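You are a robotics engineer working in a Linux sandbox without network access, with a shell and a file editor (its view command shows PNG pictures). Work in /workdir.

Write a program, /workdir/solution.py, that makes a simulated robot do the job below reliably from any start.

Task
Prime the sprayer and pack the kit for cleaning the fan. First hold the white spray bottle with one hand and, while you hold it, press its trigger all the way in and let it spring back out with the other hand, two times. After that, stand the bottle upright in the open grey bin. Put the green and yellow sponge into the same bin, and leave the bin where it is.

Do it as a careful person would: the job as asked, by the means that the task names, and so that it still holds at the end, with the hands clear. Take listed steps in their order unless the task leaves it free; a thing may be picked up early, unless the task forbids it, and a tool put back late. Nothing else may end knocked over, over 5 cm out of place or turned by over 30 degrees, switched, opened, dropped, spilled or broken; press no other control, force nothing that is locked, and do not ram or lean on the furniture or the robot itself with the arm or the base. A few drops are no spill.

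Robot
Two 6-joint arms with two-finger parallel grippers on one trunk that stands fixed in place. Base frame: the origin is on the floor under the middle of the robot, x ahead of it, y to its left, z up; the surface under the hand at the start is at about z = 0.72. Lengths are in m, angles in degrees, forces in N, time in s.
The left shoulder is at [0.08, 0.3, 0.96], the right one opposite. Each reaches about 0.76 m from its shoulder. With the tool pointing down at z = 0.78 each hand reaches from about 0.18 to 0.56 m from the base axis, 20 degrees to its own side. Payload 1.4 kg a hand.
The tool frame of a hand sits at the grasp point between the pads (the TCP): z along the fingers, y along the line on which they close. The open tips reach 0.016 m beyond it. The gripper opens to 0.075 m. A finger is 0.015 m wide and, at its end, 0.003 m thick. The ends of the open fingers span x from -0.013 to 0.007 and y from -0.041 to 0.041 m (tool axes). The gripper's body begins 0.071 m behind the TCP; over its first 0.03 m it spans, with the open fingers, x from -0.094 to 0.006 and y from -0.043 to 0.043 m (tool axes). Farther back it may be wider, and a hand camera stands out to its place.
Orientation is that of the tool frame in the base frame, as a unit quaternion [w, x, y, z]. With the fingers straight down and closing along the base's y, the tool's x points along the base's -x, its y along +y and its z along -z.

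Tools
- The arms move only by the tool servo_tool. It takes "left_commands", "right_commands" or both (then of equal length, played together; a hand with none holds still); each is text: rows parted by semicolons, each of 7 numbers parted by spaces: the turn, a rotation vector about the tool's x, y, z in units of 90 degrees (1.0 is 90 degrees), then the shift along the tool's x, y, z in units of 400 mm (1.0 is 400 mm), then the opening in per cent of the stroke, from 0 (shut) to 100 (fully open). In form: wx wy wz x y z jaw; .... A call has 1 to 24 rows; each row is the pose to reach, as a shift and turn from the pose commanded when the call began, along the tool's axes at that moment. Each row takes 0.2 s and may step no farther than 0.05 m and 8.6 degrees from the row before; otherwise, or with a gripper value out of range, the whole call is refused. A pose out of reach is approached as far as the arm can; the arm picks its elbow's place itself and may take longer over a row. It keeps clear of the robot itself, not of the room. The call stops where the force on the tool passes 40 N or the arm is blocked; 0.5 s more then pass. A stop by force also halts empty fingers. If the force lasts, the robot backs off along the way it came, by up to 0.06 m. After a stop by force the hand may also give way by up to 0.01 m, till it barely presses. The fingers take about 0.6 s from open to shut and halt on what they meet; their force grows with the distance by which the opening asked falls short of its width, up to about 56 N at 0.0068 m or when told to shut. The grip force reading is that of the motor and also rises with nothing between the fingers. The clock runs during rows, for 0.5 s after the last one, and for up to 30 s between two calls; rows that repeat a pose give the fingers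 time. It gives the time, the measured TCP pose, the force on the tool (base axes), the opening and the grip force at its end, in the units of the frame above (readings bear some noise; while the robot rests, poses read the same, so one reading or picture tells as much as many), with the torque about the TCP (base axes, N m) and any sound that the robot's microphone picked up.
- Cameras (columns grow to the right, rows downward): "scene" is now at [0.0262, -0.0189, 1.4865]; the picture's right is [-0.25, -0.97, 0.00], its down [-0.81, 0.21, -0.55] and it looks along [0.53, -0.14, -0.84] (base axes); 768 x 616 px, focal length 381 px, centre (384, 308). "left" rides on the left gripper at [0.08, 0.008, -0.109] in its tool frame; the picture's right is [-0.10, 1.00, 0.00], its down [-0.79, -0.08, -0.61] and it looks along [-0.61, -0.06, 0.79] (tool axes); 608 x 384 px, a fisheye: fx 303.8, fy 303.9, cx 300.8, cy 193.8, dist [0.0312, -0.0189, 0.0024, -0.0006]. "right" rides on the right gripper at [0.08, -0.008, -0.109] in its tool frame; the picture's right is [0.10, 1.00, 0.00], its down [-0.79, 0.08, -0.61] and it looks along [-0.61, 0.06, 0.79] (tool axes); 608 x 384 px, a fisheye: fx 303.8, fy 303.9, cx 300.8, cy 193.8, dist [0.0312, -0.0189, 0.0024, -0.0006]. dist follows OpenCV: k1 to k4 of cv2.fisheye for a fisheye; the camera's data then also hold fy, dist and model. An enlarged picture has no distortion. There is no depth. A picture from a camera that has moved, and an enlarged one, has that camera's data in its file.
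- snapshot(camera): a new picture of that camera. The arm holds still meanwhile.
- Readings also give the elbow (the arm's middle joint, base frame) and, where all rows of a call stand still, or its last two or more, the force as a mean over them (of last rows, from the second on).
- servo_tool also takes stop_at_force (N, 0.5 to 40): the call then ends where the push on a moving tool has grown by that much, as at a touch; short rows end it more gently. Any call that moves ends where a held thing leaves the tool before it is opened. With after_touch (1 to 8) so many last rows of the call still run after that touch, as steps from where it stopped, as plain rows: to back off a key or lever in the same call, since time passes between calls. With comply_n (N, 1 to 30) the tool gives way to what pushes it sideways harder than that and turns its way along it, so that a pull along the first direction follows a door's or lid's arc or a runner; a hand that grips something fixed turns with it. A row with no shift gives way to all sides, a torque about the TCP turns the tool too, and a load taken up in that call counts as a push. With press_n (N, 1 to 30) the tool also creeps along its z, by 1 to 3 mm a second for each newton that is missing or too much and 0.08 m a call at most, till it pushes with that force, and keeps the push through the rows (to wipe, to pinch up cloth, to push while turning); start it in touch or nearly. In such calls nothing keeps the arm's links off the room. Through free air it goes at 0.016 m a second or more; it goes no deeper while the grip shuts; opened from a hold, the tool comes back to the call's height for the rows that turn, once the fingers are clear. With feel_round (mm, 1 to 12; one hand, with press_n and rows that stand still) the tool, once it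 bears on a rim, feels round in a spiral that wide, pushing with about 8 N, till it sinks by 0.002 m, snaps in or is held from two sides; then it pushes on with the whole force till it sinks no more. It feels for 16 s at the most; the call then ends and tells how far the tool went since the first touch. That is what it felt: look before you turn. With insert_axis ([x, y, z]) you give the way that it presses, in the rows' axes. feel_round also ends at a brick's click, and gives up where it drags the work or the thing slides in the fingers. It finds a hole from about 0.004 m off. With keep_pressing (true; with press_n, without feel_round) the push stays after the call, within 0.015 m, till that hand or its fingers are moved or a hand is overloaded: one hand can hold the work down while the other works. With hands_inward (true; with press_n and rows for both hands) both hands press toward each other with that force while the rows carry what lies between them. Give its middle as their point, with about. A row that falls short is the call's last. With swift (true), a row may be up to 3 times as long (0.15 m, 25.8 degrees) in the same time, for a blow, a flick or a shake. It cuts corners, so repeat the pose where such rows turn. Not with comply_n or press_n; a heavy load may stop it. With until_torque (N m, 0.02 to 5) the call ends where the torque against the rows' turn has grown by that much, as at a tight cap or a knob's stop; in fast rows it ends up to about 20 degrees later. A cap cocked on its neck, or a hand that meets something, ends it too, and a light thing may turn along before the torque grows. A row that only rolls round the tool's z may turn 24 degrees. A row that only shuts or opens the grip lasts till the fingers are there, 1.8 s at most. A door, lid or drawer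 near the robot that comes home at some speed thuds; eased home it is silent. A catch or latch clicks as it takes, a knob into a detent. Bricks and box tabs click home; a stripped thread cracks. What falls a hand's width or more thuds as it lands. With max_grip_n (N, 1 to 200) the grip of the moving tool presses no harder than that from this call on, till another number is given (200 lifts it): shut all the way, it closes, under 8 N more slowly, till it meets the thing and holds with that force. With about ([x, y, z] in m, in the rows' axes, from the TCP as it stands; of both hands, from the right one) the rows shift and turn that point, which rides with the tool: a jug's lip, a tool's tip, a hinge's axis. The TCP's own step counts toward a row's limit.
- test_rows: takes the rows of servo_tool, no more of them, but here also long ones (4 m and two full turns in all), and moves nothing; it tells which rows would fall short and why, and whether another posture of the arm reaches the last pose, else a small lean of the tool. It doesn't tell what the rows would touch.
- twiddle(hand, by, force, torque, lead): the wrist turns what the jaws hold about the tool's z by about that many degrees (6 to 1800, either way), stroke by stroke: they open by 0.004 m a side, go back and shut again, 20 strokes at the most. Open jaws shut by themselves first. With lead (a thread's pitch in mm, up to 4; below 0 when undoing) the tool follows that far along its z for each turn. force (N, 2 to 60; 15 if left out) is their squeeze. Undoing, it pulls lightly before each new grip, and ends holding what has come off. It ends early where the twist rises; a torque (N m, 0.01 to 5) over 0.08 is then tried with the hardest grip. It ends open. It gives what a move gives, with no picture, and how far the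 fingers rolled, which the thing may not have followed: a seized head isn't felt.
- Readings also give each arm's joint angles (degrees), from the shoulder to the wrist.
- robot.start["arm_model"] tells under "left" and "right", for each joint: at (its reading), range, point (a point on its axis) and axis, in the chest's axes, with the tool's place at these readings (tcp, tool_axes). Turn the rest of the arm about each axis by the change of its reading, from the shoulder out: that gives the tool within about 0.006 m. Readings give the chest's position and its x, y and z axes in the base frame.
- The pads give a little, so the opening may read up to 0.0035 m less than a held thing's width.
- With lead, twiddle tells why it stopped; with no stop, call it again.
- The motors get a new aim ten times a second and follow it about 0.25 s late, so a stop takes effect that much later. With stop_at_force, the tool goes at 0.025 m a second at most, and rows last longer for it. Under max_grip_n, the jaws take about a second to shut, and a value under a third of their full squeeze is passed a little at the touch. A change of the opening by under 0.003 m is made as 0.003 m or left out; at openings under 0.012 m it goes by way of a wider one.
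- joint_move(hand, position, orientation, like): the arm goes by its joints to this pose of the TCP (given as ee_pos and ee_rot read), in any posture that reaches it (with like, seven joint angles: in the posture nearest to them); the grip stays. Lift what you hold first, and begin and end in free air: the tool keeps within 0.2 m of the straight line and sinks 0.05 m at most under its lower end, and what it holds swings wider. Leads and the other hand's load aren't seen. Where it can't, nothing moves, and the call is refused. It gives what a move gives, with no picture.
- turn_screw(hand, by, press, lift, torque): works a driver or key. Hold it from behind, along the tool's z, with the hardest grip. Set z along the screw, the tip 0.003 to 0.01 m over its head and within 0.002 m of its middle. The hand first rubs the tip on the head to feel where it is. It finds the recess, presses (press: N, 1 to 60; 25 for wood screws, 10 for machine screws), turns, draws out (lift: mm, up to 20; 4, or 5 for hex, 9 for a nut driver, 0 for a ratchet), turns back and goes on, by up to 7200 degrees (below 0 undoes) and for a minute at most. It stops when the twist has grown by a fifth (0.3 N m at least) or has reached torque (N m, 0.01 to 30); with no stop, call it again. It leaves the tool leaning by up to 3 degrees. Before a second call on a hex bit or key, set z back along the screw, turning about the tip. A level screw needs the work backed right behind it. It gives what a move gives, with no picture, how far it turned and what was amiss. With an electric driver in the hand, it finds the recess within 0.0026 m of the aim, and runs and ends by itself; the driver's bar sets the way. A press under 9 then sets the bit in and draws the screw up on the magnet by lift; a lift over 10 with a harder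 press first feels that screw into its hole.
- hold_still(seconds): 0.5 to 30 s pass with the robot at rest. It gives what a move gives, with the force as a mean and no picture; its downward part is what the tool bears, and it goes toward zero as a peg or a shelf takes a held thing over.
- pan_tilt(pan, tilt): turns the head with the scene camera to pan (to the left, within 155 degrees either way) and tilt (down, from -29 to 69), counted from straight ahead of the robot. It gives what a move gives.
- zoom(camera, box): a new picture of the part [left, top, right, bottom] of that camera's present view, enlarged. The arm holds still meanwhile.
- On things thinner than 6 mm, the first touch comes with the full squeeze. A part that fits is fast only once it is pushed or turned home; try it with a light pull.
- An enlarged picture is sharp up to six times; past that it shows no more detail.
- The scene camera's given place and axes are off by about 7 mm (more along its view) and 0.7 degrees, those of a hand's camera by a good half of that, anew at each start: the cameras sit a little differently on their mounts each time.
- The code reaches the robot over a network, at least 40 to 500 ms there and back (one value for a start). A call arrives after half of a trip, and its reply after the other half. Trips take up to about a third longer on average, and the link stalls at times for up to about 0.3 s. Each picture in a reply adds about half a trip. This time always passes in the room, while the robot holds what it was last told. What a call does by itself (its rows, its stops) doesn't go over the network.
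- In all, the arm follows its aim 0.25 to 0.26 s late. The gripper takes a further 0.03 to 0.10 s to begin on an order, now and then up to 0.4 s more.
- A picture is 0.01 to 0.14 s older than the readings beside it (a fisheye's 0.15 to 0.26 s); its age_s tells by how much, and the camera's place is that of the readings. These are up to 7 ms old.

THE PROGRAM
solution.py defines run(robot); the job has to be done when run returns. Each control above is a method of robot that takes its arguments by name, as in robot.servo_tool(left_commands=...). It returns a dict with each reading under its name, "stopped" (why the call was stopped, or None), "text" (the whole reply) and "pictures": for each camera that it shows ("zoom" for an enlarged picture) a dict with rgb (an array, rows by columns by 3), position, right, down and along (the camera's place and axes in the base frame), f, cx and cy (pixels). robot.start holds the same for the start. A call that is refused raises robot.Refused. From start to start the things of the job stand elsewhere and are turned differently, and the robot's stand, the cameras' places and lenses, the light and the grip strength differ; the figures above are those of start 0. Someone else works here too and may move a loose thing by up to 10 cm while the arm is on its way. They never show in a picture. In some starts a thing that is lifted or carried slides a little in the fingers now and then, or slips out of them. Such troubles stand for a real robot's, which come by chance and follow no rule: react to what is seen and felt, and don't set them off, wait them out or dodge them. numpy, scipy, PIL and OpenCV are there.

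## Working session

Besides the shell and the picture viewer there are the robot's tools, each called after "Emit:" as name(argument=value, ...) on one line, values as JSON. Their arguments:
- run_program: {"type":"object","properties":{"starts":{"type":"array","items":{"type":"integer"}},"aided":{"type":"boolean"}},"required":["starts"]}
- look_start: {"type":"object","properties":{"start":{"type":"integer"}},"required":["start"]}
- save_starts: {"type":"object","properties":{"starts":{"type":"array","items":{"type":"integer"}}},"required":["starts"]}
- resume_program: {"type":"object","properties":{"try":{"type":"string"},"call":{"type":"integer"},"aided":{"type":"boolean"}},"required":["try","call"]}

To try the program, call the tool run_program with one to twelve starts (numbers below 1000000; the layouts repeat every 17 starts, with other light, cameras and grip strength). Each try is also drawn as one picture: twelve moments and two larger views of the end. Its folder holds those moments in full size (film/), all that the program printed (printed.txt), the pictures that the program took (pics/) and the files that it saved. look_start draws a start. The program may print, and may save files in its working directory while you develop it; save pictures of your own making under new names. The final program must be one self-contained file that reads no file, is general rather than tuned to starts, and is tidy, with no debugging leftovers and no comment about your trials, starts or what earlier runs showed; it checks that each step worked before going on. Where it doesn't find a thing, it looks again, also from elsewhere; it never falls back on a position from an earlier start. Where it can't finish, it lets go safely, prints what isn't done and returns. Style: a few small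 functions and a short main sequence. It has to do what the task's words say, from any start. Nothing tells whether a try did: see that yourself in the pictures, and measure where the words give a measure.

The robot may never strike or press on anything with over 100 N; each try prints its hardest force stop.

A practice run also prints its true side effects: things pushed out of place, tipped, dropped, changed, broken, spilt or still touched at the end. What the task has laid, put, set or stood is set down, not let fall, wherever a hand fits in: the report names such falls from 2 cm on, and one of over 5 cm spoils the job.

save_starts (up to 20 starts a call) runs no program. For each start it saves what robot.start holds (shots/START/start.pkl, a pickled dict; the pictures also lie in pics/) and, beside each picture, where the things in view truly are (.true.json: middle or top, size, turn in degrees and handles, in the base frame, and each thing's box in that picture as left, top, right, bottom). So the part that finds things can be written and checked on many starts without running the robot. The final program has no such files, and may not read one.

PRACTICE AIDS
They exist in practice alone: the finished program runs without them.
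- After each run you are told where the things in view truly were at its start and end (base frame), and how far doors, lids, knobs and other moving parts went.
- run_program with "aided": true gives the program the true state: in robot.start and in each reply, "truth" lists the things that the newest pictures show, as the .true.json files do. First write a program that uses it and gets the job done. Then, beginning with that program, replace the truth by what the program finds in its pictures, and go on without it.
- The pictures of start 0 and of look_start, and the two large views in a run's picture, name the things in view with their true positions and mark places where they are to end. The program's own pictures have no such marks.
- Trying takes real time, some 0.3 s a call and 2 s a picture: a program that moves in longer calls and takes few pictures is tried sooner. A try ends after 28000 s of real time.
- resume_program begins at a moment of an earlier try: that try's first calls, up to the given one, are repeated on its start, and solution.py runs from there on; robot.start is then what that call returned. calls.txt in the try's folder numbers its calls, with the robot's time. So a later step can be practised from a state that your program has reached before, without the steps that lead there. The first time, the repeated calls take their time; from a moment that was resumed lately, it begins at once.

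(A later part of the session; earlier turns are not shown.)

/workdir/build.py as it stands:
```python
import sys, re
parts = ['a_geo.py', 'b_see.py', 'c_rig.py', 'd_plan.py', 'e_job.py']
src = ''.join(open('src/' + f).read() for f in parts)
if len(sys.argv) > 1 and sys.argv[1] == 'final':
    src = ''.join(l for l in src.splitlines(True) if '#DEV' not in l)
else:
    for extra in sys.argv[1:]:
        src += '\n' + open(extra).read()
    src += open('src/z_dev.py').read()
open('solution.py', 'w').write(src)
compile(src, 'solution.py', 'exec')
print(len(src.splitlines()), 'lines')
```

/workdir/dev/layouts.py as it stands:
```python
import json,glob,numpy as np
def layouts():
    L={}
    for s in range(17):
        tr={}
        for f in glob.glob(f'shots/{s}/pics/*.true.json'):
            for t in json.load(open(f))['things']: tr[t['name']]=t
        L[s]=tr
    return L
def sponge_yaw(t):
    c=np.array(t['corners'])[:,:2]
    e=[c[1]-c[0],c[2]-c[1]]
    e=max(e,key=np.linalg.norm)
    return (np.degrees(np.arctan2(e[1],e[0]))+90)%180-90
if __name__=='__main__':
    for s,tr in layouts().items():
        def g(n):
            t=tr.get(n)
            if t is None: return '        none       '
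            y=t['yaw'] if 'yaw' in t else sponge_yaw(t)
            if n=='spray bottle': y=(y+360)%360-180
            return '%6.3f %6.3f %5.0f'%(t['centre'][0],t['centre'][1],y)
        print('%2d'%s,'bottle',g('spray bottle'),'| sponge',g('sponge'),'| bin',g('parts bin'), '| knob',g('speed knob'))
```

```bash
cd /workdir && cat src/b_see.py
```

```text
# ------------------------------------------------------------------ shapes and colours
# A shape is a list of convex solids (corners in m, share of the thing's colour) or a plane that parts two shapes.

Split = namedtuple('Split', 'axis at low high')
Thing = namedtuple('Thing', 'name shape colour white centre radius yaws size weight')


def box(xs, ys, zs):
    return np.array(list(product(xs, ys, zs))) / 1000


def slab(profile, half_width):
    return np.array([(x, y, z) for x, z in profile for y in (-half_width, half_width)]) / 1000


def drum(radius, low, high):
    around = np.linspace(0, 2 * np.pi, 24, endpoint=False)
    return np.array([(radius * np.cos(a), radius * np.sin(a), z) for a in around for z in (low, high)]) / 1000


def back_to_front(shape, eye):
    if not isinstance(shape, Split):
        return shape
    far, near = (shape.low, shape.high) if eye[shape.axis] > shape.at / 1000 else (shape.high, shape.low)
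    return back_to_front(far, eye) + back_to_front(near, eye)


def sprayer_shape():
    """The bottle's top, with x toward the nozzle."""
    blade = [(34, 243.5), (41, 243.5), (48.5, 217.5), (45, 217.5)], [(45, 217.5), (48.5, 217.5), (45, 196), (42.5, 196)]
    trigger = [(slab(part, 6.7), 1) for part in blade]
    column = Split(2, 204, [(drum(15.5, 190, 204), 0)], [(drum(16.5, 204, 223), 1), (drum(10.5, 223, 236), 1)])
    head = [(slab([(-20, 235.5), (12, 235.5), (45, 246), (45, 270), (-20, 270)], 13.3), 0)]
    tail = [(slab([(-42, 226.5), (-35, 225), (-20, 235.5), (-20, 270), (-29, 263)], 13.3), 0)]
    nozzle = [(box((45, 59.5), (-8.2, 8.2), (251, 264)), 1)]
    return Split(0, -20, tail, Split(2, 240, Split(0, 18, column, trigger), Split(0, 45, head, nozzle)))


def sponge_shape():
    return [(np.vstack([box((-46, 46), (-28, 28), (0, 32)), box((-43, 43), (-31, 31), (0, 32))]), 1)]


def bin_shape():
    walls, opening = box((-115, 115), (-73, 73), (0, 126)), box((-117, 117), (-74, 74), (126,))
    return [(walls, 0.5), (opening, 1), (box((-115,), (-73, 73), (15, 126)), 1)]


def finger_shape():
    sections = [((-4, 7), 3, 16), ((-35, 7), 12, -20), ((-63, 7), 26, -52)]
    return [(np.vstack([box(xs, (side * 37.5, side * (37.5 + thick)), (z,)) for xs, thick, z in sections[k:k + 2]]), 1)
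            for side in (1, -1) for k in (0, 1)]


def teal(r, g, b):
    return ramp(1 - 2 * (r + 0.03) / (g + b + 0.06), 0.12, 0.28) * ramp((b + 0.01) / (g + 0.01), 0.78, 0.87)


def green_or_yellow(r, g, b):
    green = ramp((g - r) / (g + 0.05), 0.07, 0.17) * ramp((g - b) / (g + 0.05), 0.03, 0.07)
    yellow = ramp((g - b) / (g + 0.05), 0.2, 0.34) * ramp(g / (r + 0.01), 0.65, 0.75)
    return np.maximum(green, yellow) * ramp(g, 0.04, 0.09)


def grey(r, g, b):
    bluish = ramp((b - r) / (b + r + 0.05), 0.015, 0.045) * ramp(g, 0.95, 0.85)
    return np.maximum(bluish, ramp(g, 0.5, 0.4) * ramp(b / (r + 0.01), 0.75, 0.85))


def black(r, g, b):
    return ramp(g, 0.7, 0.5) * ramp(r / (g + 0.02), 1.7, 1.3)


BOTTLE = Thing('bottle', sprayer_shape(), teal, 85, np.array([0.015, 0, 0.23]), 0.075, range(0, 360, 15),
               np.array([0.11, 0.058, 0.27]), 8.0)
SPONGE = Thing('sponge', sponge_shape(), green_or_yellow, 60, np.array([0, 0, 0.015]), 0.08, range(0, 180, 15),
               np.array([0.09, 0.06, 0.032]), 0.0)
BIN = Thing('bin', bin_shape(), grey, 55, np.array([0, 0, 0.08]), 0.2, range(-80, 91, 10),
            np.array([0.235, 0.15, 0.128]), None)
PLATE = Thing('base plate', None, None, None, None, None, None, np.array([0.36, 0.82, 0.86]), None)
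FINGERS = Thing('fingers', finger_shape(), black, 50, np.array([0.035, 0, 0.016]), 0.06, None, None, None)


# ------------------------------------------------------------------ vision

def project(picture, points):
    x, y, z = (np.dot(points - np.array(picture['position']), picture[axis]) for axis in ('right', 'down', 'along'))
    scale = 1 / np.maximum(z, 1e-3)
    if picture.get('model') == 'fisheye':
        off = np.hypot(x, y) + 1e-12
        angle = np.arctan2(off, z)
        scale = angle * np.polyval([*picture['dist'][::-1], 1], angle ** 2) / off
    return np.stack([picture['cx'] + picture['f'] * scale * x,
                     picture['cy'] + picture.get('fy', picture['f']) * scale * y], -1)


class View:
    """A square, undistorted cut of a picture, centred on a point."""

    def __init__(self, picture, centre, radius, n):
        self.eye, self.n = np.array(picture['position']), n
        distance = np.linalg.norm(centre - self.eye)
        self.f = distance * n / 2 / radius
        along = (centre - self.eye) / distance
        right = np.cross(picture['down'], along)
        right /= np.linalg.norm(right)
        self.R = np.c_[right, np.cross(along, right), along]
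        grid = np.stack(np.meshgrid(range(n), range(n)), -1)
        source = (project(picture, self.eye + self.rays(grid)) - 0.5).astype(np.float32)
        shrink = np.linalg.norm(source[n // 2, n // 2 + 1] - source[n // 2, n // 2])
        rgb = cv2.GaussianBlur(picture['rgb'].astype(np.float32), (0, 0), np.clip(0.4 * shrink, 0.6, 4))
        self.rgb = cv2.remap(rgb, source, None, cv2.INTER_LINEAR)
        self.valid = ((source >= 0) & (source <= np.array(rgb.shape[1::-1]) - 1)).all(-1).astype(np.float32)

    def rays(self, pixels):
        xy = (np.asarray(pixels) - (self.n - 1) / 2) / self.f
        return np.concatenate([xy, np.ones_like(xy[..., :1])], -1) @ self.R.T

    def at_height(self, pixel, z):
        ray = self.rays(pixel)
        return self.eye + ray * (z - self.eye[2]) / min(ray[2], -0.05)

    def mask(self, thing):
        """Where the thing's colour shows, judged against the brightest part of the cut."""
        pixels = self.rgb[self.valid > 0]
        if len(pixels) == 0:
            return self.valid
        level = pixels.min(1)
        white = np.median(pixels[level >= np.percentile(level, thing.white)], 0) + 1
        return (thing.colour(*np.moveaxis(self.rgb / white, -1, 0)) * self.valid).astype(np.float32)

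    def draw(self, shape, T, outline=False):
        fine = np.zeros((3 * self.n, 3 * self.n), np.uint8)
        for corners, share in back_to_front(shape, point(np.linalg.inv(T), self.eye)):
            p = (point(T, corners) - self.eye) @ self.R
            pixels = 3 * (self.f * p[:, :2] / np.maximum(p[:, 2:], 0.01) + self.n / 2) - 0.5
            hull = cv2.convexHull(np.round(16 * pixels).astype(np.int32))
            cv2.fillConvexPoly(fine, hull, 255 if outline else int(255 * share), shift=4)
        return cv2.resize(fine, (self.n, self.n), interpolation=cv2.INTER_AREA).astype(np.float32) / 255


def blur(image, width):
    return cv2.GaussianBlur(image, (0, 0), width)


def descend(misfit, spread, step):
    """Gauss-Newton on a difference picture, coarse to fine; spread is how far each number may be off."""
    x, free = np.zeros(len(spread)), np.flatnonzero(spread)
    for width in (5, 2.5, 1):
        def residual(v):
            return np.r_[blur(misfit(v), width).ravel(), v[free] / spread[free]]
        now = residual(x)
        for _ in range(5):
            slopes = np.stack([(residual(x + d) - residual(x - d)) / (2 * d.sum()) for d in np.diag(step)[free]], 1)
            move = np.zeros_like(x)
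            move[free] = -np.linalg.solve(slopes.T @ slopes, slopes.T @ now)
            then, trial = min(((residual(x + k * move), x + k * move) for k in (0.4, 1, 2)), key=lambda t: t[0] @ t[0])
            gain = 1 - (then @ then) / (now @ now + 1e-9)
            if gain > 0:
                now, x = then, trial
            if gain < 0.01:
                break
    return x


def match(picture, thing, poses, level):
    """The best of some poses with one centre, slid over the picture (on its level, or across the view)."""
    centre = point(poses[0], thing.centre)
    view = View(picture, centre, 1.7 * thing.radius, 102)
    seen, found = blur(view.mask(thing), 1), []
    for T in poses:
        drawn = blur(view.draw(thing.shape, T), 1)[21:-21, 21:-21]
        miss, _, corner, _ = cv2.minMaxLoc(cv2.matchTemplate(seen, drawn, cv2.TM_SQDIFF))
        pixel = np.add(corner, 29.5)
        across = view.eye + view.rays(pixel) * np.linalg.norm(centre - view.eye)
        place = view.at_height(pixel, centre[2]) if level else across
        found.append((miss / ((drawn ** 2).sum() + 1), shifted(T, place - centre)))
    return min(found, key=lambda f: f[0])


ON_TABLE = np.array([0.03, 0.03, 0, 0, 0, 15])
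FROM_HAND = np.array([0.03, 0.03, 0.03, 1.5, 1.5, 3])


def fit(picture, thing, T, spread):
    """The pose near T at which the shape covers its colour best, and the overlap from 0 to 1."""
    view = View(picture, point(T, thing.centre), thing.radius, 120)
    seen = view.mask(thing)

    def nudged(x):
        return T @ frame(thing.centre + x[:3], turn(x[3:])) @ frame(-thing.centre)

    step = np.r_[[thing.radius / 80] * 3, 1.5, 1.5, 1.5]
    best = nudged(descend(lambda x: view.draw(thing.shape, nudged(x)) * view.valid - seen, spread, step))
    drawn = view.draw(thing.shape, best)
    near = cv2.dilate(view.draw(thing.shape, best, outline=True), np.ones((9, 9))) * view.valid
    overlap = (np.minimum(drawn, seen) * near).sum() / ((np.maximum(drawn, seen) * near).sum() + 10)
    SHOWN.append((view, drawn, seen, overlap))  #DEV
    return best, overlap


def search(picture, thing):
    """Likely poses of the thing on the table before the robot, best first."""
    z = TABLE + thing.centre[2]
    wide = View(picture, np.array([0.48, 0.03, z]), 0.6, 400)
    _, _, stats, middles = cv2.connectedComponentsWithStats((wide.mask(thing) > 0.5).astype(np.uint8))
    found = []
    for k in 1 + np.argsort(-stats[1:, cv2.CC_STAT_AREA])[:25]:
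        p = wide.at_height(middles[k], z)
        if p[0] > 0.12 and np.hypot(*p[:2]) < 0.9 and stats[k, cv2.CC_STAT_AREA] > (30 * thing.radius) ** 2:
            poses = [frame(p, rot('z', a)) @ frame(-thing.centre) for a in thing.yaws]
            found.append(match(picture, thing, poses, level=True))
    return [T for miss, T in sorted(found, key=lambda f: f[0])[:3] if miss < 0.7]
```

```bash
cd /workdir && cat src/c_rig.py
```

```text
# ------------------------------------------------------------------ moving and looking

class Rig:
    """The robot, with what each hand is asked for (goal) and what its motors are told (aim)."""

    def __init__(self, robot):
        self.robot, self.state = robot, robot.start
        self.goal = {hand: self.pose(hand) for hand in SIDE}
        self.aim = dict(self.goal)
        self.trim = {hand: np.zeros(6) for hand in SIDE}
        self.load = {hand: 0.0 for hand in SIDE}
        self.jaw = {hand: 100 for hand in SIDE}
        self.mount = {hand: np.zeros(3) for hand in SIDE}
        self.held = {}
        self.places, self.bench, self.presses = {}, None, 0

    def pose(self, hand):
        w, x, y, z = self.state[hand + '_ee_rot']
        return frame(self.state[hand + '_ee_pos'], Rotation.from_quat([x, y, z, w]).as_matrix())

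    def width(self, hand):
        return self.state[hand + '_width']

    def command(self, hand, T, load):
        q = ik(hand, T)
        return fk(hand, q + sag(hand, q, load) + self.trim[hand])

    def start_afresh(self, hand):
        self.goal[hand] = self.aim[hand] = self.pose(hand)
        self.trim[hand], self.load[hand] = np.zeros(6), 0.0

    def move(self, hand, path, loads=None, **options):
        """Follow a path of poses while bearing the loads."""
        loads = [self.load[hand]] * len(path) if loads is None else loads
        if any(slack(ik(hand, T)).min() < -8 for T in path):
            raise Trouble(f'the {hand} arm cannot go that way')
        rows = [self.aim[hand]]
        for T, load in zip(path, loads):
            rows += line(rows[-1], self.command(hand, T, load), 0.046, 8)
        self.goal[hand], self.load[hand] = path[-1], loads[-1]
        for k in range(1, len(rows), 24):
            gaps = [gap(self.aim[hand], T) for T in rows[k:k + 24]]
            text = '; '.join(' '.join(f'{v:.5f}' for v in (*(w / 90), *(d / 0.4), self.jaw[hand])) for d, w in gaps)
            self.state = self.robot.servo_tool(**{hand + '_commands': text}, **options)
            self.aim[hand] = rows[k:k + 24][-1]
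            record(self, hand)  #DEV
            why = self.state['stopped'] or next((key for key in self.state if 'out of reach' in key), None)
            if why:
                note('STOP', hand, why)  #DEV
                self.start_afresh(hand)
                raise Trouble(why)

    def glide(self, hand, *corners, pace=0.018):
        self.move(hand, smooth([self.goal[hand], *corners], pace))

    def settle(self, hand, within=0.003):
        """Work off what friction and sag have left between the goal and the reading."""
        for _ in range(3):
            if steps(self.goal[hand], self.pose(hand), within, 2) < 1:
                break
            lag = ik(hand, self.goal[hand]) - ik(hand, self.pose(hand))
            self.trim[hand] = np.clip(self.trim[hand] + 0.9 * lag, -2, 2)
            self.move(hand, [self.goal[hand]] * 2)

    def grip(self, hand, jaw, force=200):
        self.jaw[hand] = jaw
        self.move(hand, [self.goal[hand]] * (4 if force == 200 else 7), max_grip_n=force)

    def come(self, hand, T):
        """From home to a pose, arriving from above."""
        self.move(hand, way_home(hand, T)[::-1])

    def leave(self, hand, back=0.0):
        """Draw back along the fingers and go home."""
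        for _ in range(3):
            start = backed(self.goal[hand], back)
            self.trim[hand] = np.zeros(6)
            try:
                return self.move(hand, line(self.goal[hand], start, 0.018) + way_home(hand, start)[1:])
            except Trouble:
                back = 0.02
        raise Trouble(f'the {hand} hand is caught')

    def look_ahead(self, pan, tilt):
        if np.abs(np.subtract(self.state['head pan, tilt'], (pan, tilt))).max() > 2:
            self.state = self.robot.pan_tilt(pan=pan, tilt=tilt)

    def picture(self, camera):
        reply = self.robot.snapshot(camera=camera)
        truth(self, reply)  #DEV
        picture = dict(reply['pictures'][camera])
        if camera in SIDE:
            picture['position'] = picture['position'] + self.pose(camera)[:3, :3] @ self.mount[camera]
        return picture

    def close_up(self, picture, thing, T):
        centre = point(T, thing.centre)
        u, v = project(picture, centre)
        half = max(52, 1.3 * thing.radius * picture['f'] / np.dot(centre - picture['position'], picture['along']))
        rows, columns = picture['rgb'].shape[:2]
        u, v = np.clip(u, half, columns - half), np.clip(v, half, rows - half)
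        cut = np.clip([u - half, v - half, u + half, v + half], 0, [columns, rows, columns, rows])
        return self.robot.zoom(camera='scene', box=[int(edge) for edge in cut])['pictures']['zoom']


HEAD_VIEWS = [(5, 56), (-22, 52), (30, 52), (5, 42)]


def survey(rig, *needed):
    """Find the things with the head's camera, turning the head till the needed ones have shown."""
    rig.places = {}
    for view in HEAD_VIEWS:
        rig.look_ahead(*view)
        picture = rig.picture('scene')
        for thing in (BIN, BOTTLE, SPONGE):
            for guess in [] if thing.name in rig.places else search(picture, thing):
                T, overlap = fit(rig.close_up(picture, thing, guess), thing, guess, ON_TABLE)
                note('locate', thing.name, T[:2, 3], '%.0f' % yaw(T), '%.2f' % overlap, versus(thing, T))  #DEV
                if overlap > (0.5 if thing is BOTTLE else 0.65):
                    rig.places[thing.name] = T
                    break
        missing = [thing.name for thing in (BIN, *needed) if thing.name not in rig.places]
        if not missing:
            rig.bench = rig.places['bin'] if rig.bench is None else rig.bench
            return
    raise Trouble(f'the {missing[0]} is not to be seen standing on the table')


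def sight(rig, hand, thing, T):
    """The pose near T of the upright thing, as the hand's camera sees it."""
    picture = rig.picture(hand)
    seen, overlap = fit(picture, thing, match(picture, thing, [T], level=False)[1], FROM_HAND)
    centre = point(seen, thing.centre)
    note('sight', hand, thing.name, ((centre - point(T, thing.centre)) * 1000).round(), gap(T, seen)[1].round(1), '%.2f' % overlap, versus(thing, seen))  #DEV
    LOOKS.append((hand, thing.name, picture, T, seen, dict(TRUTH), rig.pose(hand), rig.mount[hand]))  #DEV
    if overlap < 0.5 or np.linalg.norm(centre - point(T, thing.centre)) > 0.045:
        raise Trouble(f'the {thing.name} is not where it was')
    return frame(centre, rot('z', yaw(seen))) @ frame(-thing.centre)


def align_camera(rig, hand):
    """Learn from the open fingertips how far the hand's camera sits off its given place."""
    T, picture = rig.pose(hand), rig.picture(hand)
    seen, overlap = fit(picture, FINGERS, T, np.array([0.004, 0.004, 0.004, 0, 0, 0]))
    note('mount', hand, (gap(T, seen)[0] * 1000).round(1), '%.2f' % overlap)  #DEV
    LOOKS.append((hand, 'fingers', picture, T, seen, {}, T, rig.mount[hand]))  #DEV
    if overlap > 0.8:
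        rig.mount[hand] = rig.mount[hand] - gap(T, seen)[0]
```

```bash
cd /workdir && cat src/d_plan.py
```

```text
# ------------------------------------------------------------------ planning

HAND_BALLS = np.array([  # x, y, z and radius in the tool's frame
    *((x, side * y, z, r) for side in (1, -1) for x, y, z, r in
      [(0, 0.039, 0.008, 0.008), (-0.015, 0.044, -0.025, 0.018), (-0.02, 0.042, -0.05, 0.022), (-0.06, 0.042, -0.05, 0.022)]),
    (-0.044, 0, -0.085, 0.055), (-0.044, 0, -0.13, 0.045), (0.04, 0, -0.115, 0.012), (0.085, 0, -0.12, 0.02)])
STANDOFF, HOLD_HEIGHT, CARRY_HEIGHT = 0.10, 0.025, 0.04
BOTTLE_BERTH, SPONGE_BERTH = np.array([0.04, -0.012, 0]), np.array([-0.06, 0.005, 0])


def distance(thing, T, points):
    """From points to the box round a thing."""
    beyond = np.abs(point(np.linalg.inv(T), points) - [0, 0, thing.size[2] / 2]) - thing.size / 2
    return np.linalg.norm(np.maximum(beyond, 0), axis=-1)


def others(rig, thing):
    seen = [(t, rig.places[t.name]) for t in (BIN, BOTTLE, SPONGE) if t is not thing and t.name in rig.places]
    return seen + [(PLATE, np.eye(4))]


def hand_room(hand, T, obstacles):
    """The least distance of the hand and forearm from the obstacles."""
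    elbow, wrist, knuckle = joints(hand, ik(hand, T))[0][2:5]
    centres = np.vstack([point(T, HAND_BALLS[:, :3]), knuckle, np.linspace(wrist, elbow, 4)])
    radii = np.r_[HAND_BALLS[:, 3], [0.045] * 5]
    return min((distance(thing, place, centres) - radii).min() for thing, place in obstacles)


def foot_room(thing, T, obstacles):
    """The least distance of the thing's foot from the obstacles."""
    rim = np.array(list(product((-0.5, -0.25, 0, 0.25, 0.5), (-0.5, 0, 0.5), (0.02,)))) * thing.size
    return min(distance(other, place, point(T, rim)).min() for other, place in obstacles)


def way_room(rig, thing, T, spot):
    return min(foot_room(thing, between(T, spot, part), others(rig, thing)) for part in np.linspace(0.2, 1, 7))


def grips(thing, final):
    """Tool poses in the thing's frame, across the bottle's head or the sponge's width, from either end."""
    if thing is BOTTLE:
        height, pitches = 0.253, (30, 35, 40, 45)
    else:
        height, pitches = 0.023, (53, 58) if final else (55, 65, 75, 85)
    return [frame([0, 0, height], tool_rot(end, pitch)) for end in (0, 180) for pitch in pitches]


def effort(rig, hand, thing, T):
    """Cost of taking up or setting down the thing with the tool at T."""
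    cost = max(strain(hand, raised(T, CARRY_HEIGHT), thing.weight), strain(hand, T), strain(hand, backed(T, STANDOFF)))
    if cost == np.inf:
        return cost
    room = min(hand_room(hand, backed(T, back), others(rig, thing)) for back in np.linspace(0, STANDOFF, 4))
    return cost + 0.03 * ramp(room, 0.04, 0.012) if room > 0.012 else np.inf


def viewpoint(rig, hand, thing, T, grip):
    """The grip itself, or one swung aside where the bottle's white tail would hide its collar from the camera."""
    if thing is not BOTTLE or grip[0, 2] < 0.3:
        return grip
    views = [(effort(rig, hand, thing, T @ view) - abs(aside) / 800 + abs(ik(hand, T @ view)[4]) / 5000, view)
             for aside in (50, -50, 38, -38, 26, -26) for view in [frame(grip[:3, 3], tool_rot(aside, 30))]]
    return min(views, key=lambda option: option[0])[1]


def pinch_grip(T):
    """Where the left hand, coming from its own side, has the trigger and the collar between its fingers."""
    side = np.sign(point(np.linalg.inv(T), first_joint('left'))[1])
    return frame([0.0155, 0.010 * side, 0.203], tool_rot(-90 * side, 0))


def lengthwise(place, grip):
    """The held thing's pose at a place, with the fingers pointing along the place's x."""
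    return spun(place, 0 if grip[0, 2] > 0 else 180)


def way_in(place, grip):
    """Tool poses for the held bottle: high beside the bin, over its middle, and just above its far end."""
    stations = [((-0.04, 0.135, 0.16), 8), ((-0.04, -0.008, 0.16), 5), (BOTTLE_BERTH + [0, 0, HOLD_HEIGHT], 0)]
    return [in_reach('right', lengthwise(place @ frame(p), grip) @ grip, BOTTLE.weight, most) for p, most in stations]


def way_over(rig, hand, thing, start, end, spot):
    """Corners for carrying the thing low over the table, a little higher where something lies in the way."""
    height = CARRY_HEIGHT + 0.03 * (way_room(rig, thing, rig.places[thing.name], spot) < 0.015)
    high = [in_reach(hand, raised(between(start, end, part), height), thing.weight, 3) for part in (0, 0.5, 1)]
    return [raised(start, HOLD_HEIGHT), *high, raised(end, HOLD_HEIGHT)]


def passable(rig, hand, thing, start, grip, spot):
    corners = way_over(rig, hand, thing, start, spot @ grip, spot)
    return all(strain(hand, T, thing.weight) < 0.11 for T in smooth(corners, 0.04))


def final_grip(rig, thing, T):
    """The right hand's best grip for the rest of the job, with the cost of taking it."""
    options = []
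    for grip in grips(thing, final=True):
        cost = later = effort(rig, 'right', thing, T @ grip)
        if thing is BOTTLE and cost < np.inf:
            later = max(strain('right', pose, thing.weight) for pose in way_in(rig.places['bin'], grip))
        options.append((max(cost, later) + 0.1 * cost, cost if later < np.inf else later, grip))
    return min(options, key=lambda option: option[0])[1:]


def free_spots(rig, thing):
    """Poses on the table beside the bin where the thing has room, each with a cost for tightness and distance."""
    T = rig.places[thing.name]
    for x, y in product(np.arange(-0.11, 0.08, 0.03), np.arange(0.15, 0.46, 0.025)):
        p = point(rig.bench, [x, y, 0])
        for heading in range(-15, 91, 15):
            spot = frame(p, rot('z', heading))
            room = foot_room(thing, spot, others(rig, thing))
            if room > 0.02 and np.linalg.norm((p - first_joint('right'))[:2]) < 0.66:
                tight = 0.03 * ramp(room, 0.05, 0.02) + 0.01 * ramp(way_room(rig, thing, T, spot), 0.02, 0)
                yield tight + 0.01 * (x < -0.1) + 0.02 * np.linalg.norm(p - T[:3, 3]), spot


def ranked(options):
    return [option[1:] for option in sorted(options, key=lambda option: option[0]) if option[0] < np.inf]


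def priming_spot(rig, grip):
    """Where the right hand holds the bottle with ease and the left hand can get at its trigger."""
    options = []
    for cost, spot in free_spots(rig, BOTTLE):
        spot = lengthwise(spot, grip)
        pinch = raised(spot, HOLD_HEIGHT) @ pinch_grip(spot)
        cost += effort(rig, 'right', BOTTLE, spot @ grip) + strain('left', pinch) + strain('left', backed(pinch, STANDOFF))
        options.append((cost + 0.03 * (ik('left', backed(pinch, STANDOFF))[4] / 90) ** 2, spot))
    for spot, in ranked(options):
        if passable(rig, 'right', BOTTLE, rig.places['bottle'] @ grip, grip, spot):
            return spot
    raise Trouble('there is no room to prime the bottle')


def plan_relay(rig, thing):
    """Hand, grip, twist and spot for bringing the thing into the right hand's easy reach, or None.

    With a twist the jaws close askew on the bottle's head and so turn it into line with the hand.
    """
    T, plans = rig.places[thing.name], []
    spots = [(cost + final_grip(rig, thing, spot)[0], spot) for cost, spot in free_spots(rig, thing)]
    spots = [(cost, spun(spot, flip)) for cost, spot in spots for flip in (0, 180) if cost < np.inf]
    twists = (0, 12, -12, 24, -24, 34, -34) if thing is BOTTLE else (0,)
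    for hand, grip in product(SIDE, grips(thing, final=False)):
        first, twist = min((effort(rig, hand, thing, spun(T, a) @ grip) + abs(a) / 1000, a) for a in twists)
        for later, spot in spots if first < np.inf else []:
            second = effort(rig, hand, thing, spot @ grip)
            plans.append((first ** 3 + second ** 3 + later ** 3, hand, grip, twist, spot))
    for hand, grip, twist, spot in ranked(plans):
        if passable(rig, hand, thing, spun(T, twist) @ grip, grip, spot):
            return hand, grip, twist, spot
```

```bash
cd /workdir && cat src/e_job.py src/z_dev.py
```

```text
# ------------------------------------------------------------------ handling

def close_in(rig, hand, thing, T, grip):
    """Bring the open hand to a grip on the thing, looking twice on the way; gives the thing's pose as last seen."""
    view = viewpoint(rig, hand, thing, T, grip)
    rig.come(hand, backed(T @ view, STANDOFF))
    T = sight(rig, hand, thing, T)
    rig.glide(hand, backed(T @ view, 0.06))
    T = sight(rig, hand, thing, T)
    rig.glide(hand, backed(T @ grip, 0.04))
    rig.settle(hand)
    rig.glide(hand, T @ grip)
    if thing is BOTTLE:
        rig.settle(hand)
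    show(rig, hand, 'close')  #DEV
    return T


def holds(rig, hand, thing):
    low, high = (0.018, 0.030) if thing is BOTTLE else (0.025, 0.066)
    return low < rig.width(hand) < high


def check_hold(rig, hand, thing):
    if not holds(rig, hand, thing):
        raise Trouble(f'the {hand} hand has no good hold of the {thing.name}')


def take(rig, hand, thing, grip, twist=0):
    """Grip the thing; gives the shift from where the head's camera saw it to where the hand found it."""
    T = rig.places[thing.name]
    seen = close_in(rig, hand, thing, T, spun(np.eye(4), twist) @ grip)
    rig.grip(hand, 0, 200 if thing is BOTTLE else 12)
    show(rig, hand, 'shut'); tell(rig, hand, thing)  #DEV
    check_hold(rig, hand, thing)
    rig.held[hand] = thing, rig.goal[hand]
    return (seen - T)[:3, 3]


def carry(rig, hand, *corners):
    """Take up the held thing's weight, if the hand does not bear it yet, and carry it through the corners."""
    thing, rig.trim[hand] = rig.held[hand][0], np.zeros(6)
    loads = list(np.arange(rig.load[hand] + 1.5, thing.weight, 1.5))
    path = [raised(rig.goal[hand], load / 1000) for load in loads]
    path += smooth([path[-1] if path else rig.goal[hand], *corners], 0.018)
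    rig.move(hand, path, loads + [thing.weight] * (len(path) - len(loads)))
    show(rig, hand, 'carried'); tell(rig, hand, thing)  #DEV
    check_hold(rig, hand, thing)


def carry_to(rig, hand, spot, grip, shift):
    """Carry the held thing low over the table till it hangs just above a spot."""
    thing, start = rig.held[hand]
    end = shifted(spot, shift) @ grip
    carry(rig, hand, *way_over(rig, hand, thing, start, end, spot))
    rig.held[hand], rig.places[thing.name] = (thing, end), spot


def set_down(rig, hand, T, jaw=100):
    """Lower the held thing till the tool is at T, let the ground take its weight, and open."""
    thing = rig.held[hand][0]
    path = smooth([rig.goal[hand], T], 0.008)
    loads = [rig.load[hand]] * len(path) + list(np.linspace(rig.load[hand], 0, 7))
    rig.move(hand, path + [raised(T, -0.004)] * 7, loads)
    show(rig, hand, 'down'); tell(rig, hand, thing)  #DEV
    del rig.held[hand]
    rig.goal[hand] = raised(T, (rig.pose(hand) - T)[2, 3])
    rig.grip(hand, jaw)
    show(rig, hand, 'open'); tell(rig, hand, thing)  #DEV


def put_back(rig, hand):
    """Return a thing that is still held to the last free spot, clear of the bin's walls."""
    thing, rest = rig.held[hand]
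    rig.load[hand] = min(rig.load[hand], thing.weight)
    here = rig.goal[hand]
    if np.linalg.norm((here - rest)[:2, 3]) > 0.03:
        height = 0.16 if distance(BIN, rig.places['bin'], [*here[:2, 3], TABLE]) < 0.06 else CARRY_HEIGHT
        carry(rig, hand, raised(here, (rest - here)[2, 3] + height), raised(rest, height), raised(rest, HOLD_HEIGHT))
    set_down(rig, hand, rest)


def let_go(rig):
    """After a trouble: set down what is still held, and bring the open hands home."""
    for hand in SIDE:
        if hand in rig.held and holds(rig, hand, rig.held[hand][0]):
            try:
                put_back(rig, hand)
            except Trouble:
                pass
        rig.held.pop(hand, None)
        if steps(rig.goal[hand], home(hand), 0.01, 3) > 1 or rig.jaw[hand] < 100:
            rig.move(hand, [rig.goal[hand]] * 4, np.linspace(rig.load[hand], 0, 4))
            rig.grip(hand, 100)
            rig.leave(hand, 0.06)


# ------------------------------------------------------------------ the job

def relay(rig, thing, hand, grip, twist, spot):
    """Move the thing to where the right hand can take it."""
    note('relay', thing.name, hand, 'pitch %.0f' % np.degrees(np.arcsin(-grip[2, 2])), 'twist', twist, spot[:2, 3], '%.0f' % yaw(spot))  #DEV
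    carry_to(rig, hand, spot, grip, take(rig, hand, thing, grip, twist))
    set_down(rig, hand, rig.held[hand][1])
    rig.leave(hand, STANDOFF)


def take_for_good(rig, thing):
    """Take the thing with the right hand, after bringing it into that hand's easy reach if need be."""
    for limit in (0.07 if thing is BOTTLE else 0.015, 0.1, 0.1):
        survey(rig, thing)
        cost, grip = final_grip(rig, thing, rig.places[thing.name])
        note('final grip', thing.name, '%.3f' % cost, 'pitch %.0f' % np.degrees(np.arcsin(-grip[2, 2])))  #DEV
        plan = plan_relay(rig, thing) if cost > limit else None
        if plan:
            relay(rig, thing, *plan)
        elif cost < np.inf:
            return grip, take(rig, 'right', thing, grip)
        else:
            break
    raise Trouble(f'no hand can take the {thing.name} where it is')


def press_trigger(rig):
    """Pinch the trigger against the collar till it stops, then let it out."""
    width = 1
    for _ in range(4):
        try:
            rig.grip('left', 0, 28)
        except Trouble:
            continue
        finally:  #DEV
            show(rig, 'left', 'pinch'); show(rig, 'right', 'holder'); tell(rig, 'left', BOTTLE)  #DEV
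        if abs(rig.width('left') - width) < 0.001:
            break
        width = rig.width('left')
    rig.grip('left', 100)
    show(rig, 'left', 'unpinch'); tell(rig, 'left', BOTTLE)  #DEV
    check_hold(rig, 'right', BOTTLE)
    if not 0.037 < width < 0.056:
        raise Trouble('the trigger did not go all the way in')
    rig.presses += 1


def prime(rig, grip, shift):
    carry_to(rig, 'right', priming_spot(rig, grip), grip, shift)
    T = rig.pose('right') @ np.linalg.inv(grip)
    note('prime at', T[:3, 3], '%.0f' % yaw(T), ik('left', T @ pinch_grip(T)).round())  #DEV
    close_in(rig, 'left', BOTTLE, T, pinch_grip(T))
    while rig.presses < 2:
        press_trigger(rig)
    rig.leave('left', STANDOFF)


def stow_bottle(rig, grip, shift):
    beside, over, above = way_in(shifted(rig.places['bin'], shift), grip)
    rest = rig.held['right'][1]
    near = between(rest, beside, 0.7)
    low = [in_reach('right', raised(T, (rest - T)[2, 3] + 0.065), BOTTLE.weight, 3) for T in (rest, near)]
    carry(rig, 'right', *low, beside, over, above)
    set_down(rig, 'right', raised(above, -HOLD_HEIGHT))
    rig.leave('right', STANDOFF)


def stow_sponge(rig, grip, shift):
    end = lengthwise(shifted(rig.places['bin'], shift) @ frame(SPONGE_BERTH), grip) @ grip
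    over = shifted(end, [-0.045, 0, 0.16])
    here = rig.goal['right']
    carry(rig, 'right', raised(here, (over - here)[2, 3]), over, raised(end, 0.07))
    rig.settle('right')
    set_down(rig, 'right', raised(end, 0.008), 92)
    rig.glide('right', raised(rig.goal['right'], 0.05))
    rig.leave('right', STANDOFF)


def pack_bottle(rig):
    grip, shift = take_for_good(rig, BOTTLE)
    if rig.presses < 2:
        prime(rig, grip, shift)
    stow_bottle(rig, grip, shift)


def pack_sponge(rig):
    grip, shift = take_for_good(rig, SPONGE)
    stow_sponge(rig, grip, shift)


def persist(rig, step):
    for attempt in range(4):
        try:
            return step(rig)
        except Trouble as why:
            note('TROUBLE', why)  #DEV
            let_go(rig)
            if attempt == 3:
                raise


def run(robot):
    rig = Rig(robot)
    try:
        for hand in SIDE:
            rig.leave(hand)
            align_camera(rig, hand)
        persist(rig, pack_bottle)
        persist(rig, pack_sponge)
        rig.picture('scene')
    except Trouble as why:
        print('Not done:', why)

import pickle, time
np.set_printoptions(precision=3, suppress=True, linewidth=170)
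SHOWN, LOG, TRUTH, NOTES, LOOKS = [], [], {}, [], []
NAMES = {'bottle': 'spray bottle', 'bin': 'parts bin', 'sponge': 'sponge'}
def note(*a):
    NOTES.append(' '.join(str(x) for x in ('%5.1f' % (LOG[-1]['time_s'] if LOG else 0),) + a))
def record(rig, hand):
    LOG.append(dict({k: v for k, v in rig.state.items() if k not in ('pictures',)}, hand=hand, aim=rig.aim[hand], goal=rig.goal[hand], load=rig.load[hand], trim=rig.trim[hand]))
def truth(rig, reply):
    TRUTH.clear(); TRUTH.update({t['name']: t for t in reply.get('truth', [])})
def true_pose(thing, truth=TRUTH):
    t = truth.get(NAMES.get(thing.name))
    if not t: return None
    if thing is BOTTLE:
        R = rot('z', t['yaw'] + 180)
        return frame(np.array(t['centre']) - R @ [0.0055, 0, 0.135], R)
    if thing is BIN: return frame(np.r_[t['centre'][:2], .72], rot('z', t['yaw'] + 90))
    c = np.array(t['corners'])[:, :2]
    e = max([c[1] - c[0], c[2] - c[1]], key=np.linalg.norm)
    return frame(np.array(t['centre']) - [0, 0, 0.016], rot('z', np.degrees(np.arctan2(e[1], e[0]))))
def versus(thing, T):
    t = true_pose(thing)
    if t is None: return ''
    e = wrap(yaw(T) - yaw(t))
    if thing is SPONGE: e = (e + 90) % 180 - 90
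    return 'vs truth %s %.0f' % (((point(T, thing.centre) - point(t, thing.centre)) * 1000).round(), e)
def show(rig, hand, tag):
    g, p = rig.goal[hand], rig.pose(hand)
    note(tag, hand, p[:3, 3], 'err', ((p - g)[:3, 3] * 1000).round(0), 'lead %.0f' % (1000 * np.linalg.norm((rig.aim[hand] - p)[:3, 3])), 'w', rig.state[hand + '_width'], rig.state[hand + '_grasp_force'])
def tell(rig, hand, thing):
    if 'truth' not in rig.robot.start: return
    rig.picture(hand)
    if NAMES[thing.name] not in TRUTH: rig.picture('scene')
    t = TRUTH.get(NAMES[thing.name])
    if t: note('      truth', thing.name, t['centre'], t.get('foot_top_z', t.get('top_z')), 'tilt', t.get('tilt'), 'yaw %.0f' % yaw(true_pose(thing)), 'trig', TRUTH.get('spray bottle trigger', {}).get('now'))
def overlay(view, drawn, seen, score):
    im = cv2.resize(np.clip(255 * (view.rgb / 255) ** 0.7, 0, 255).astype(np.uint8), (240, 240), interpolation=cv2.INTER_CUBIC)
    for m, c in ((seen, (255, 255, 0)), (drawn, (255, 0, 0))):
        m = (cv2.resize(m, (240, 240)) > 0.55).astype(np.uint8)
        im[(m - cv2.erode(m, np.ones((3, 3)))) > 0] = c
    cv2.putText(im, '%.2f' % score, (2, 14), 0, 0.5, (255, 255, 255), 1)
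    return im
def sheet(items, name, cols=6):
    ims = [overlay(*s) for s in items]
    ims += [ims[0] * 0] * (-len(ims) % cols)
    cv2.imwrite(name, np.vstack([np.hstack(ims[k:k + cols]) for k in range(0, len(ims), cols)])[..., ::-1])
_run = run
def run(robot):
    try:
        _run(robot)
    finally:
        open('notes.txt', 'w').write('\n'.join(NOTES) + '\n')
        pickle.dump(LOG, open('log.pkl', 'wb'))
        pickle.dump(LOOKS, open('looks.pkl', 'wb'))
        if SHOWN: sheet(SHOWN, 'fits.png')
```

```bash
cd /workdir && python build.py && cat dev/t13.py && cat dev/brief.py && cat dev/lib.py && ls runs | tail -20
```

```text
990 lines
exec(open('dev/lib.py').read())
import layouts
class R: pass
pitch=lambda g: np.degrees(np.arcsin(-g[2,2]))
for s,tr in list(layouts.layouts().items())[int(sys.argv[1])::2]:
    rig=R(); t=tr['spray bottle']; Rz=rot('z',t['yaw']+180)
    B=frame(np.r_[t['centre'][:2],.72]-Rz@[.0055,0,0],Rz)
    S=frame(np.r_[tr['sponge']['centre'][:2],.72],rot('z',layouts.sponge_yaw(tr['sponge'])))
    N=frame(np.r_[tr['parts bin']['centre'][:2],.72])
    rig.places=dict(bottle=B,sponge=S,bin=N); rig.bench=N
    t0=time.time()
    c,g2=final_grip(rig,BOTTLE,B); spot=B
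    out='%2d %.3f'%(s,c)
    try:
        if c>0.07:
            hand,grip,twist,spot=plan_relay(rig,BOTTLE)
            c,g2=final_grip(rig,BOTTLE,spot)
            out+=' %s p%.0f tw%3d %.3f|%s %4.0f %.3f p%.0f'%(hand[0],pitch(grip),twist,effort(rig,hand,BOTTLE,spun(B,twist)@grip),(spot-N)[:2,3],yaw(spot),c,pitch(g2))
        rig.places['bottle']=spot
        P=priming_spot(rig,g2); T=raised(P,.025); L=T@pinch_grip(T)
        out+=' |prime %s %.0f %.3f %s'%(P[:2,3],yaw(P),strain('right',T@g2,8),ik('left',backed(L,.1))[[0,2,4]].round())
        beside,over,above=way_in(N,g2); rest=P@g2; near=between(rest,beside,.7)
        low=[in_reach('right', raised(T, (rest - T)[2, 3] + 0.065), BOTTLE.weight, 3) for T in (rest, near)]
        path=smooth([T@g2,*low,beside,over,above],0.018)
        rim=np.array(list(product((-.05,0,.05),(-.029,.029),(0,))))
        out+=' stow %.3f clear %.3f'%(max(strain('right',p,8) for p in path), min(distance(BIN,N,point(p@np.linalg.inv(g2),rim)).min() for p in path if (p-N)[1,3]>0.04))
    except Trouble as e: out+=str(e)
    rig.places['bottle']=N@frame(BOTTLE_BERTH)
    c,g=final_grip(rig,SPONGE,S)
    out+=' |sp %.3f'%c
    if c>0.015:
        pl=plan_relay(rig,SPONGE)
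        if pl:
            hand,grip,twist,spot=pl; c,g=final_grip(rig,SPONGE,spot)
            out+=' %s p%.0f %.3f %s %.0f %.3f'%(hand[0],pitch(grip),effort(rig,hand,SPONGE,S@grip),(spot-N)[:2,3],yaw(spot),c)
    print(out,'%.0fs'%(time.time()-t0),flush=True)
import sys,re
pat=sys.argv[1]
for d in sys.argv[2:]:
    print('==',d)
    for l in open(d+'/notes.txt'):
        if re.search(pat,l): print(l.rstrip()[:150])
import sys; sys.path.insert(0,'dev')
_src=''.join(open('src/'+f).read() for f in ('a_geo.py','b_see.py','c_rig.py','d_plan.py','e_job.py'))+open('src/z_dev.py').read()
exec(_src)
005_start8
005_start9
006_start3
007_start16
008_start16
009_start16
010_start16
011_start16
012_start16
013_start16
014_start16
015_start15
016_start15
017_start15
018_start15
019_start13
020_start0
020_start2
020_start5
020_start6
```

Emit:
run_program(starts=[0,1,2,3,4,5], aided=true)

```text
start 0: the program ran to its end; ended at 282 s after 157 calls; force stops 0; side effects: none; picture: runs/021_start0/film.png
truly, at the start (base frame, m): spray bottle middle [0.621, 0.105, 0.855], turned 15.0 degrees; spray bottle trigger middle [0.585, 0.096, 0.945], turned to -0.0 degrees (shut 0.0, open 20.0); parts bin middle [0.549, -0.34, 0.784], turned -90.0 degrees; sponge middle [0.431, -0.112, 0.736]; speed knob middle [0.726, -0.05, 0.737], turned -50.0 degrees
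truly, at the end (base frame, m): spray bottle middle [0.585, -0.326, 0.859], turned 178.0 degrees; spray bottle trigger middle [0.621, -0.327, 0.949], turned to -0.0 degrees (shut 0.0, open 20.0); parts bin middle [0.546, -0.338, 0.782], turned -91.0 degrees; sponge middle [0.482, -0.322, 0.741]
truly, parts that move: spray bottle trigger turns from 0 (shut) to 20 (open) degrees: -0 at the start, -0 to 20 on the way, -0 at the end; fan rotor turns from 0 (shut) to 360 (open) degrees: 0 at the start, 0 to 0 on the way, 0 at the end; light switch rocker turns from -7 (shut) to 7 (open) degrees: 7 at the start, 7 to 7 on the way, 7 at the end; clamp screw turns from 0 (shut) to 1440 (open) degrees: 720 at the start, 720 to 720 on the way, 720 at the end

start 1: the program ran to its end; ended at 244 s after 148 calls; force stops 0; side effects: sponge was let fall 4 cm into its place; picture: runs/021_start1/film.png
truly, at the start (base frame, m): spray bottle middle [0.55, 0.149, 0.855], turned 161.0 degrees; spray bottle trigger middle [0.585, 0.137, 0.945], turned to -0.0 degrees (shut 0.0, open 20.0); parts bin middle [0.549, -0.29, 0.784], turned -90.0 degrees; sponge middle [0.524, -0.109, 0.736]
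truly, at the end (base frame, m): spray bottle middle [0.589, -0.275, 0.859], turned -4.0 degrees; spray bottle trigger middle [0.552, -0.273, 0.949], turned to -0.0 degrees (shut 0.0, open 20.0); parts bin middle [0.551, -0.29, 0.783], turned -90.0 degrees; sponge middle [0.475, -0.299, 0.772]
truly, parts that move: spray bottle trigger turns from 0 (shut) to 20 (open) degrees: -0 at the start, -0 to 20 on the way, -0 at the end; fan rotor turns from 0 (shut) to 360 (open) degrees: 0 at the start, 0 to 0 on the way, 0 at the end; light switch rocker turns from -7 (shut) to 7 (open) degrees: 7 at the start, 7 to 7 on the way, 7 at the end

start 2: the program ran to its end; ended at 250 s after 124 calls; force stops 0; side effects: none; picture: runs/021_start2/film.png
truly, at the start (base frame, m): spray bottle middle [0.37, 0.361, 0.855], turned 100.0 degrees; spray bottle trigger middle [0.377, 0.324, 0.945], turned to -0.0 degrees (shut 0.0, open 20.0); parts bin middle [0.399, -0.14, 0.784], turned -90.0 degrees; sponge middle [0.31, 0.106, 0.736]; pivot nut middle [0.6, 0.221, 0.723], turned -70.0 degrees; pivot bolt middle [0.583, 0.189, 0.725], turned -93.0 degrees; speed knob middle [0.576, 0.15, 0.737], turned -50.0 degrees; swing cord toggle middle [0.661, -0.1, 0.725], turned -98.0 degrees; cross-head screwdriver middle [0.725, -0.044, 0.733], turned 93.0 degrees; mains cord middle [0.7, -0.079, 0.732]; front guard middle [0.793, 0.229, 0.93], turned 18.0 degrees; fan rotor middle [0.815, 0.228, 0.899], turned to 0.0 degrees (shut 0.0, open 360.0)
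truly, at the end (base frame, m): spray bottle middle [0.432, -0.141, 0.86], turned 0.0 degrees; spray bottle trigger middle [0.395, -0.142, 0.95], turned to -0.0 degrees (shut 0.0, open 20.0); parts bin middle [0.4, -0.14, 0.783], turned -90.0 degrees; sponge middle [0.335, -0.146, 0.763]
truly, parts that move: spray bottle trigger turns from 0 (shut) to 20 (open) degrees: -0 at the start, -0 to 20 on the way, -0 at the end; fan rotor turns from 0 (shut) to 360 (open) degrees: 0 at the start, 0 to 0 on the way, 0 at the end; clamp screw turns from 0 (shut) to 1440 (open) degrees: 720 at the start, 720 to 720 on the way, 720 at the end

start 3: the program ran to its end; ended at 241 s after 146 calls; force stops 0; side effects: none; picture: runs/021_start3/film.png
truly, at the start (base frame, m): spray bottle middle [0.57, 0.006, 0.855], turned -83.0 degrees; spray bottle trigger middle [0.565, 0.043, 0.945], turned to -0.0 degrees (shut 0.0, open 20.0); parts bin middle [0.549, -0.34, 0.784], turned -90.0 degrees; sponge middle [0.471, -0.113, 0.736]; speed knob middle [0.726, -0.05, 0.737], turned -50.0 degrees
truly, at the end (base frame, m): spray bottle middle [0.589, -0.338, 0.859], turned -178.0 degrees; spray bottle trigger middle [0.625, -0.337, 0.949], turned to -0.0 degrees (shut 0.0, open 20.0); parts bin middle [0.546, -0.336, 0.782], turned -90.0 degrees; sponge middle [0.487, -0.328, 0.74]
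truly, parts that move: spray bottle trigger turns from 0 (shut) to 20 (open) degrees: -0 at the start, -0 to 20 on the way, -0 at the end; fan rotor turns from 0 (shut) to 360 (open) degrees: 0 at the start, 0 to 0 on the way, 0 at the end; light switch rocker turns from -7 (shut) to 7 (open) degrees: 7 at the start, 7 to 7 on the way, 7 at the end; clamp screw turns from 0 (shut) to 1440 (open) degrees: 720 at the start, 720 to 720 on the way, 720 at the end

start 4: the program ran to its end; ended at 300 s after 174 calls; force stops 0; side effects: none; picture: runs/021_start4/film.png
truly, at the start (base frame, m): spray bottle middle [0.463, 0.221, 0.855], turned 86.0 degrees; spray bottle trigger middle [0.46, 0.184, 0.945], turned to -0.0 degrees (shut 0.0, open 20.0); parts bin middle [0.449, -0.24, 0.784], turned -90.0 degrees; sponge middle [0.361, 0.074, 0.736]; swing cord toggle middle [0.711, -0.2, 0.725], turned -98.0 degrees; cross-head screwdriver middle [0.775, -0.144, 0.733], turned 93.0 degrees; mains cord middle [0.75, -0.179, 0.732]; pivot nut middle [0.65, 0.121, 0.723], turned -70.0 degrees; pivot bolt middle [0.633, 0.089, 0.725], turned -93.0 degrees; speed knob middle [0.626, 0.05, 0.737], turned -50.0 degrees
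truly, at the end (base frame, m): spray bottle middle [0.493, -0.231, 0.861], turned 175.0 degrees; spray bottle trigger middle [0.523, -0.235, 0.954], turned to -0.0 degrees (shut 0.0, open 20.0); parts bin middle [0.446, -0.235, 0.783], turned -92.0 degrees; sponge middle [0.382, -0.226, 0.741]
truly, parts that move: spray bottle trigger turns from 0 (shut) to 20 (open) degrees: -0 at the start, -0 to 20 on the way, -0 at the end; fan rotor turns from 0 (shut) to 360 (open) degrees: 0 at the start, 0 to 0 on the way, 0 at the end; clamp screw turns from 0 (shut) to 1440 (open) degrees: 720 at the start, 720 to 720 on the way, 720 at the end

start 5: the program ran to its end; ended at 279 s after 185 calls; force stops 0; side effects: sponge is still touched; picture: runs/021_start5/film.png
truly, at the start (base frame, m): spray bottle middle [0.567, 0.289, 0.855], turned 27.0 degrees; spray bottle trigger middle [0.534, 0.272, 0.945], turned to -0.0 degrees (shut 0.0, open 20.0); parts bin middle [0.599, -0.19, 0.784], turned -90.0 degrees; sponge middle [0.502, 0.03, 0.736]; pivot bolt middle [0.783, 0.139, 0.725], turned -93.0 degrees
truly, at the end (base frame, m): spray bottle middle [0.639, -0.206, 0.86], turned 4.0 degrees; spray bottle trigger middle [0.602, -0.209, 0.95], turned to -0.0 degrees (shut 0.0, open 20.0); parts bin middle [0.598, -0.188, 0.784], turned -90.0 degrees; sponge middle [0.227, -0.477, 1.111]
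truly, parts that move: spray bottle trigger turns from 0 (shut) to 20 (open) degrees: -0 at the start, -0 to 20 on the way, -0 at the end; clamp screw turns from 0 (shut) to 1440 (open) degrees: 720 at the start, 720 to 720 on the way, 720 at the end
```

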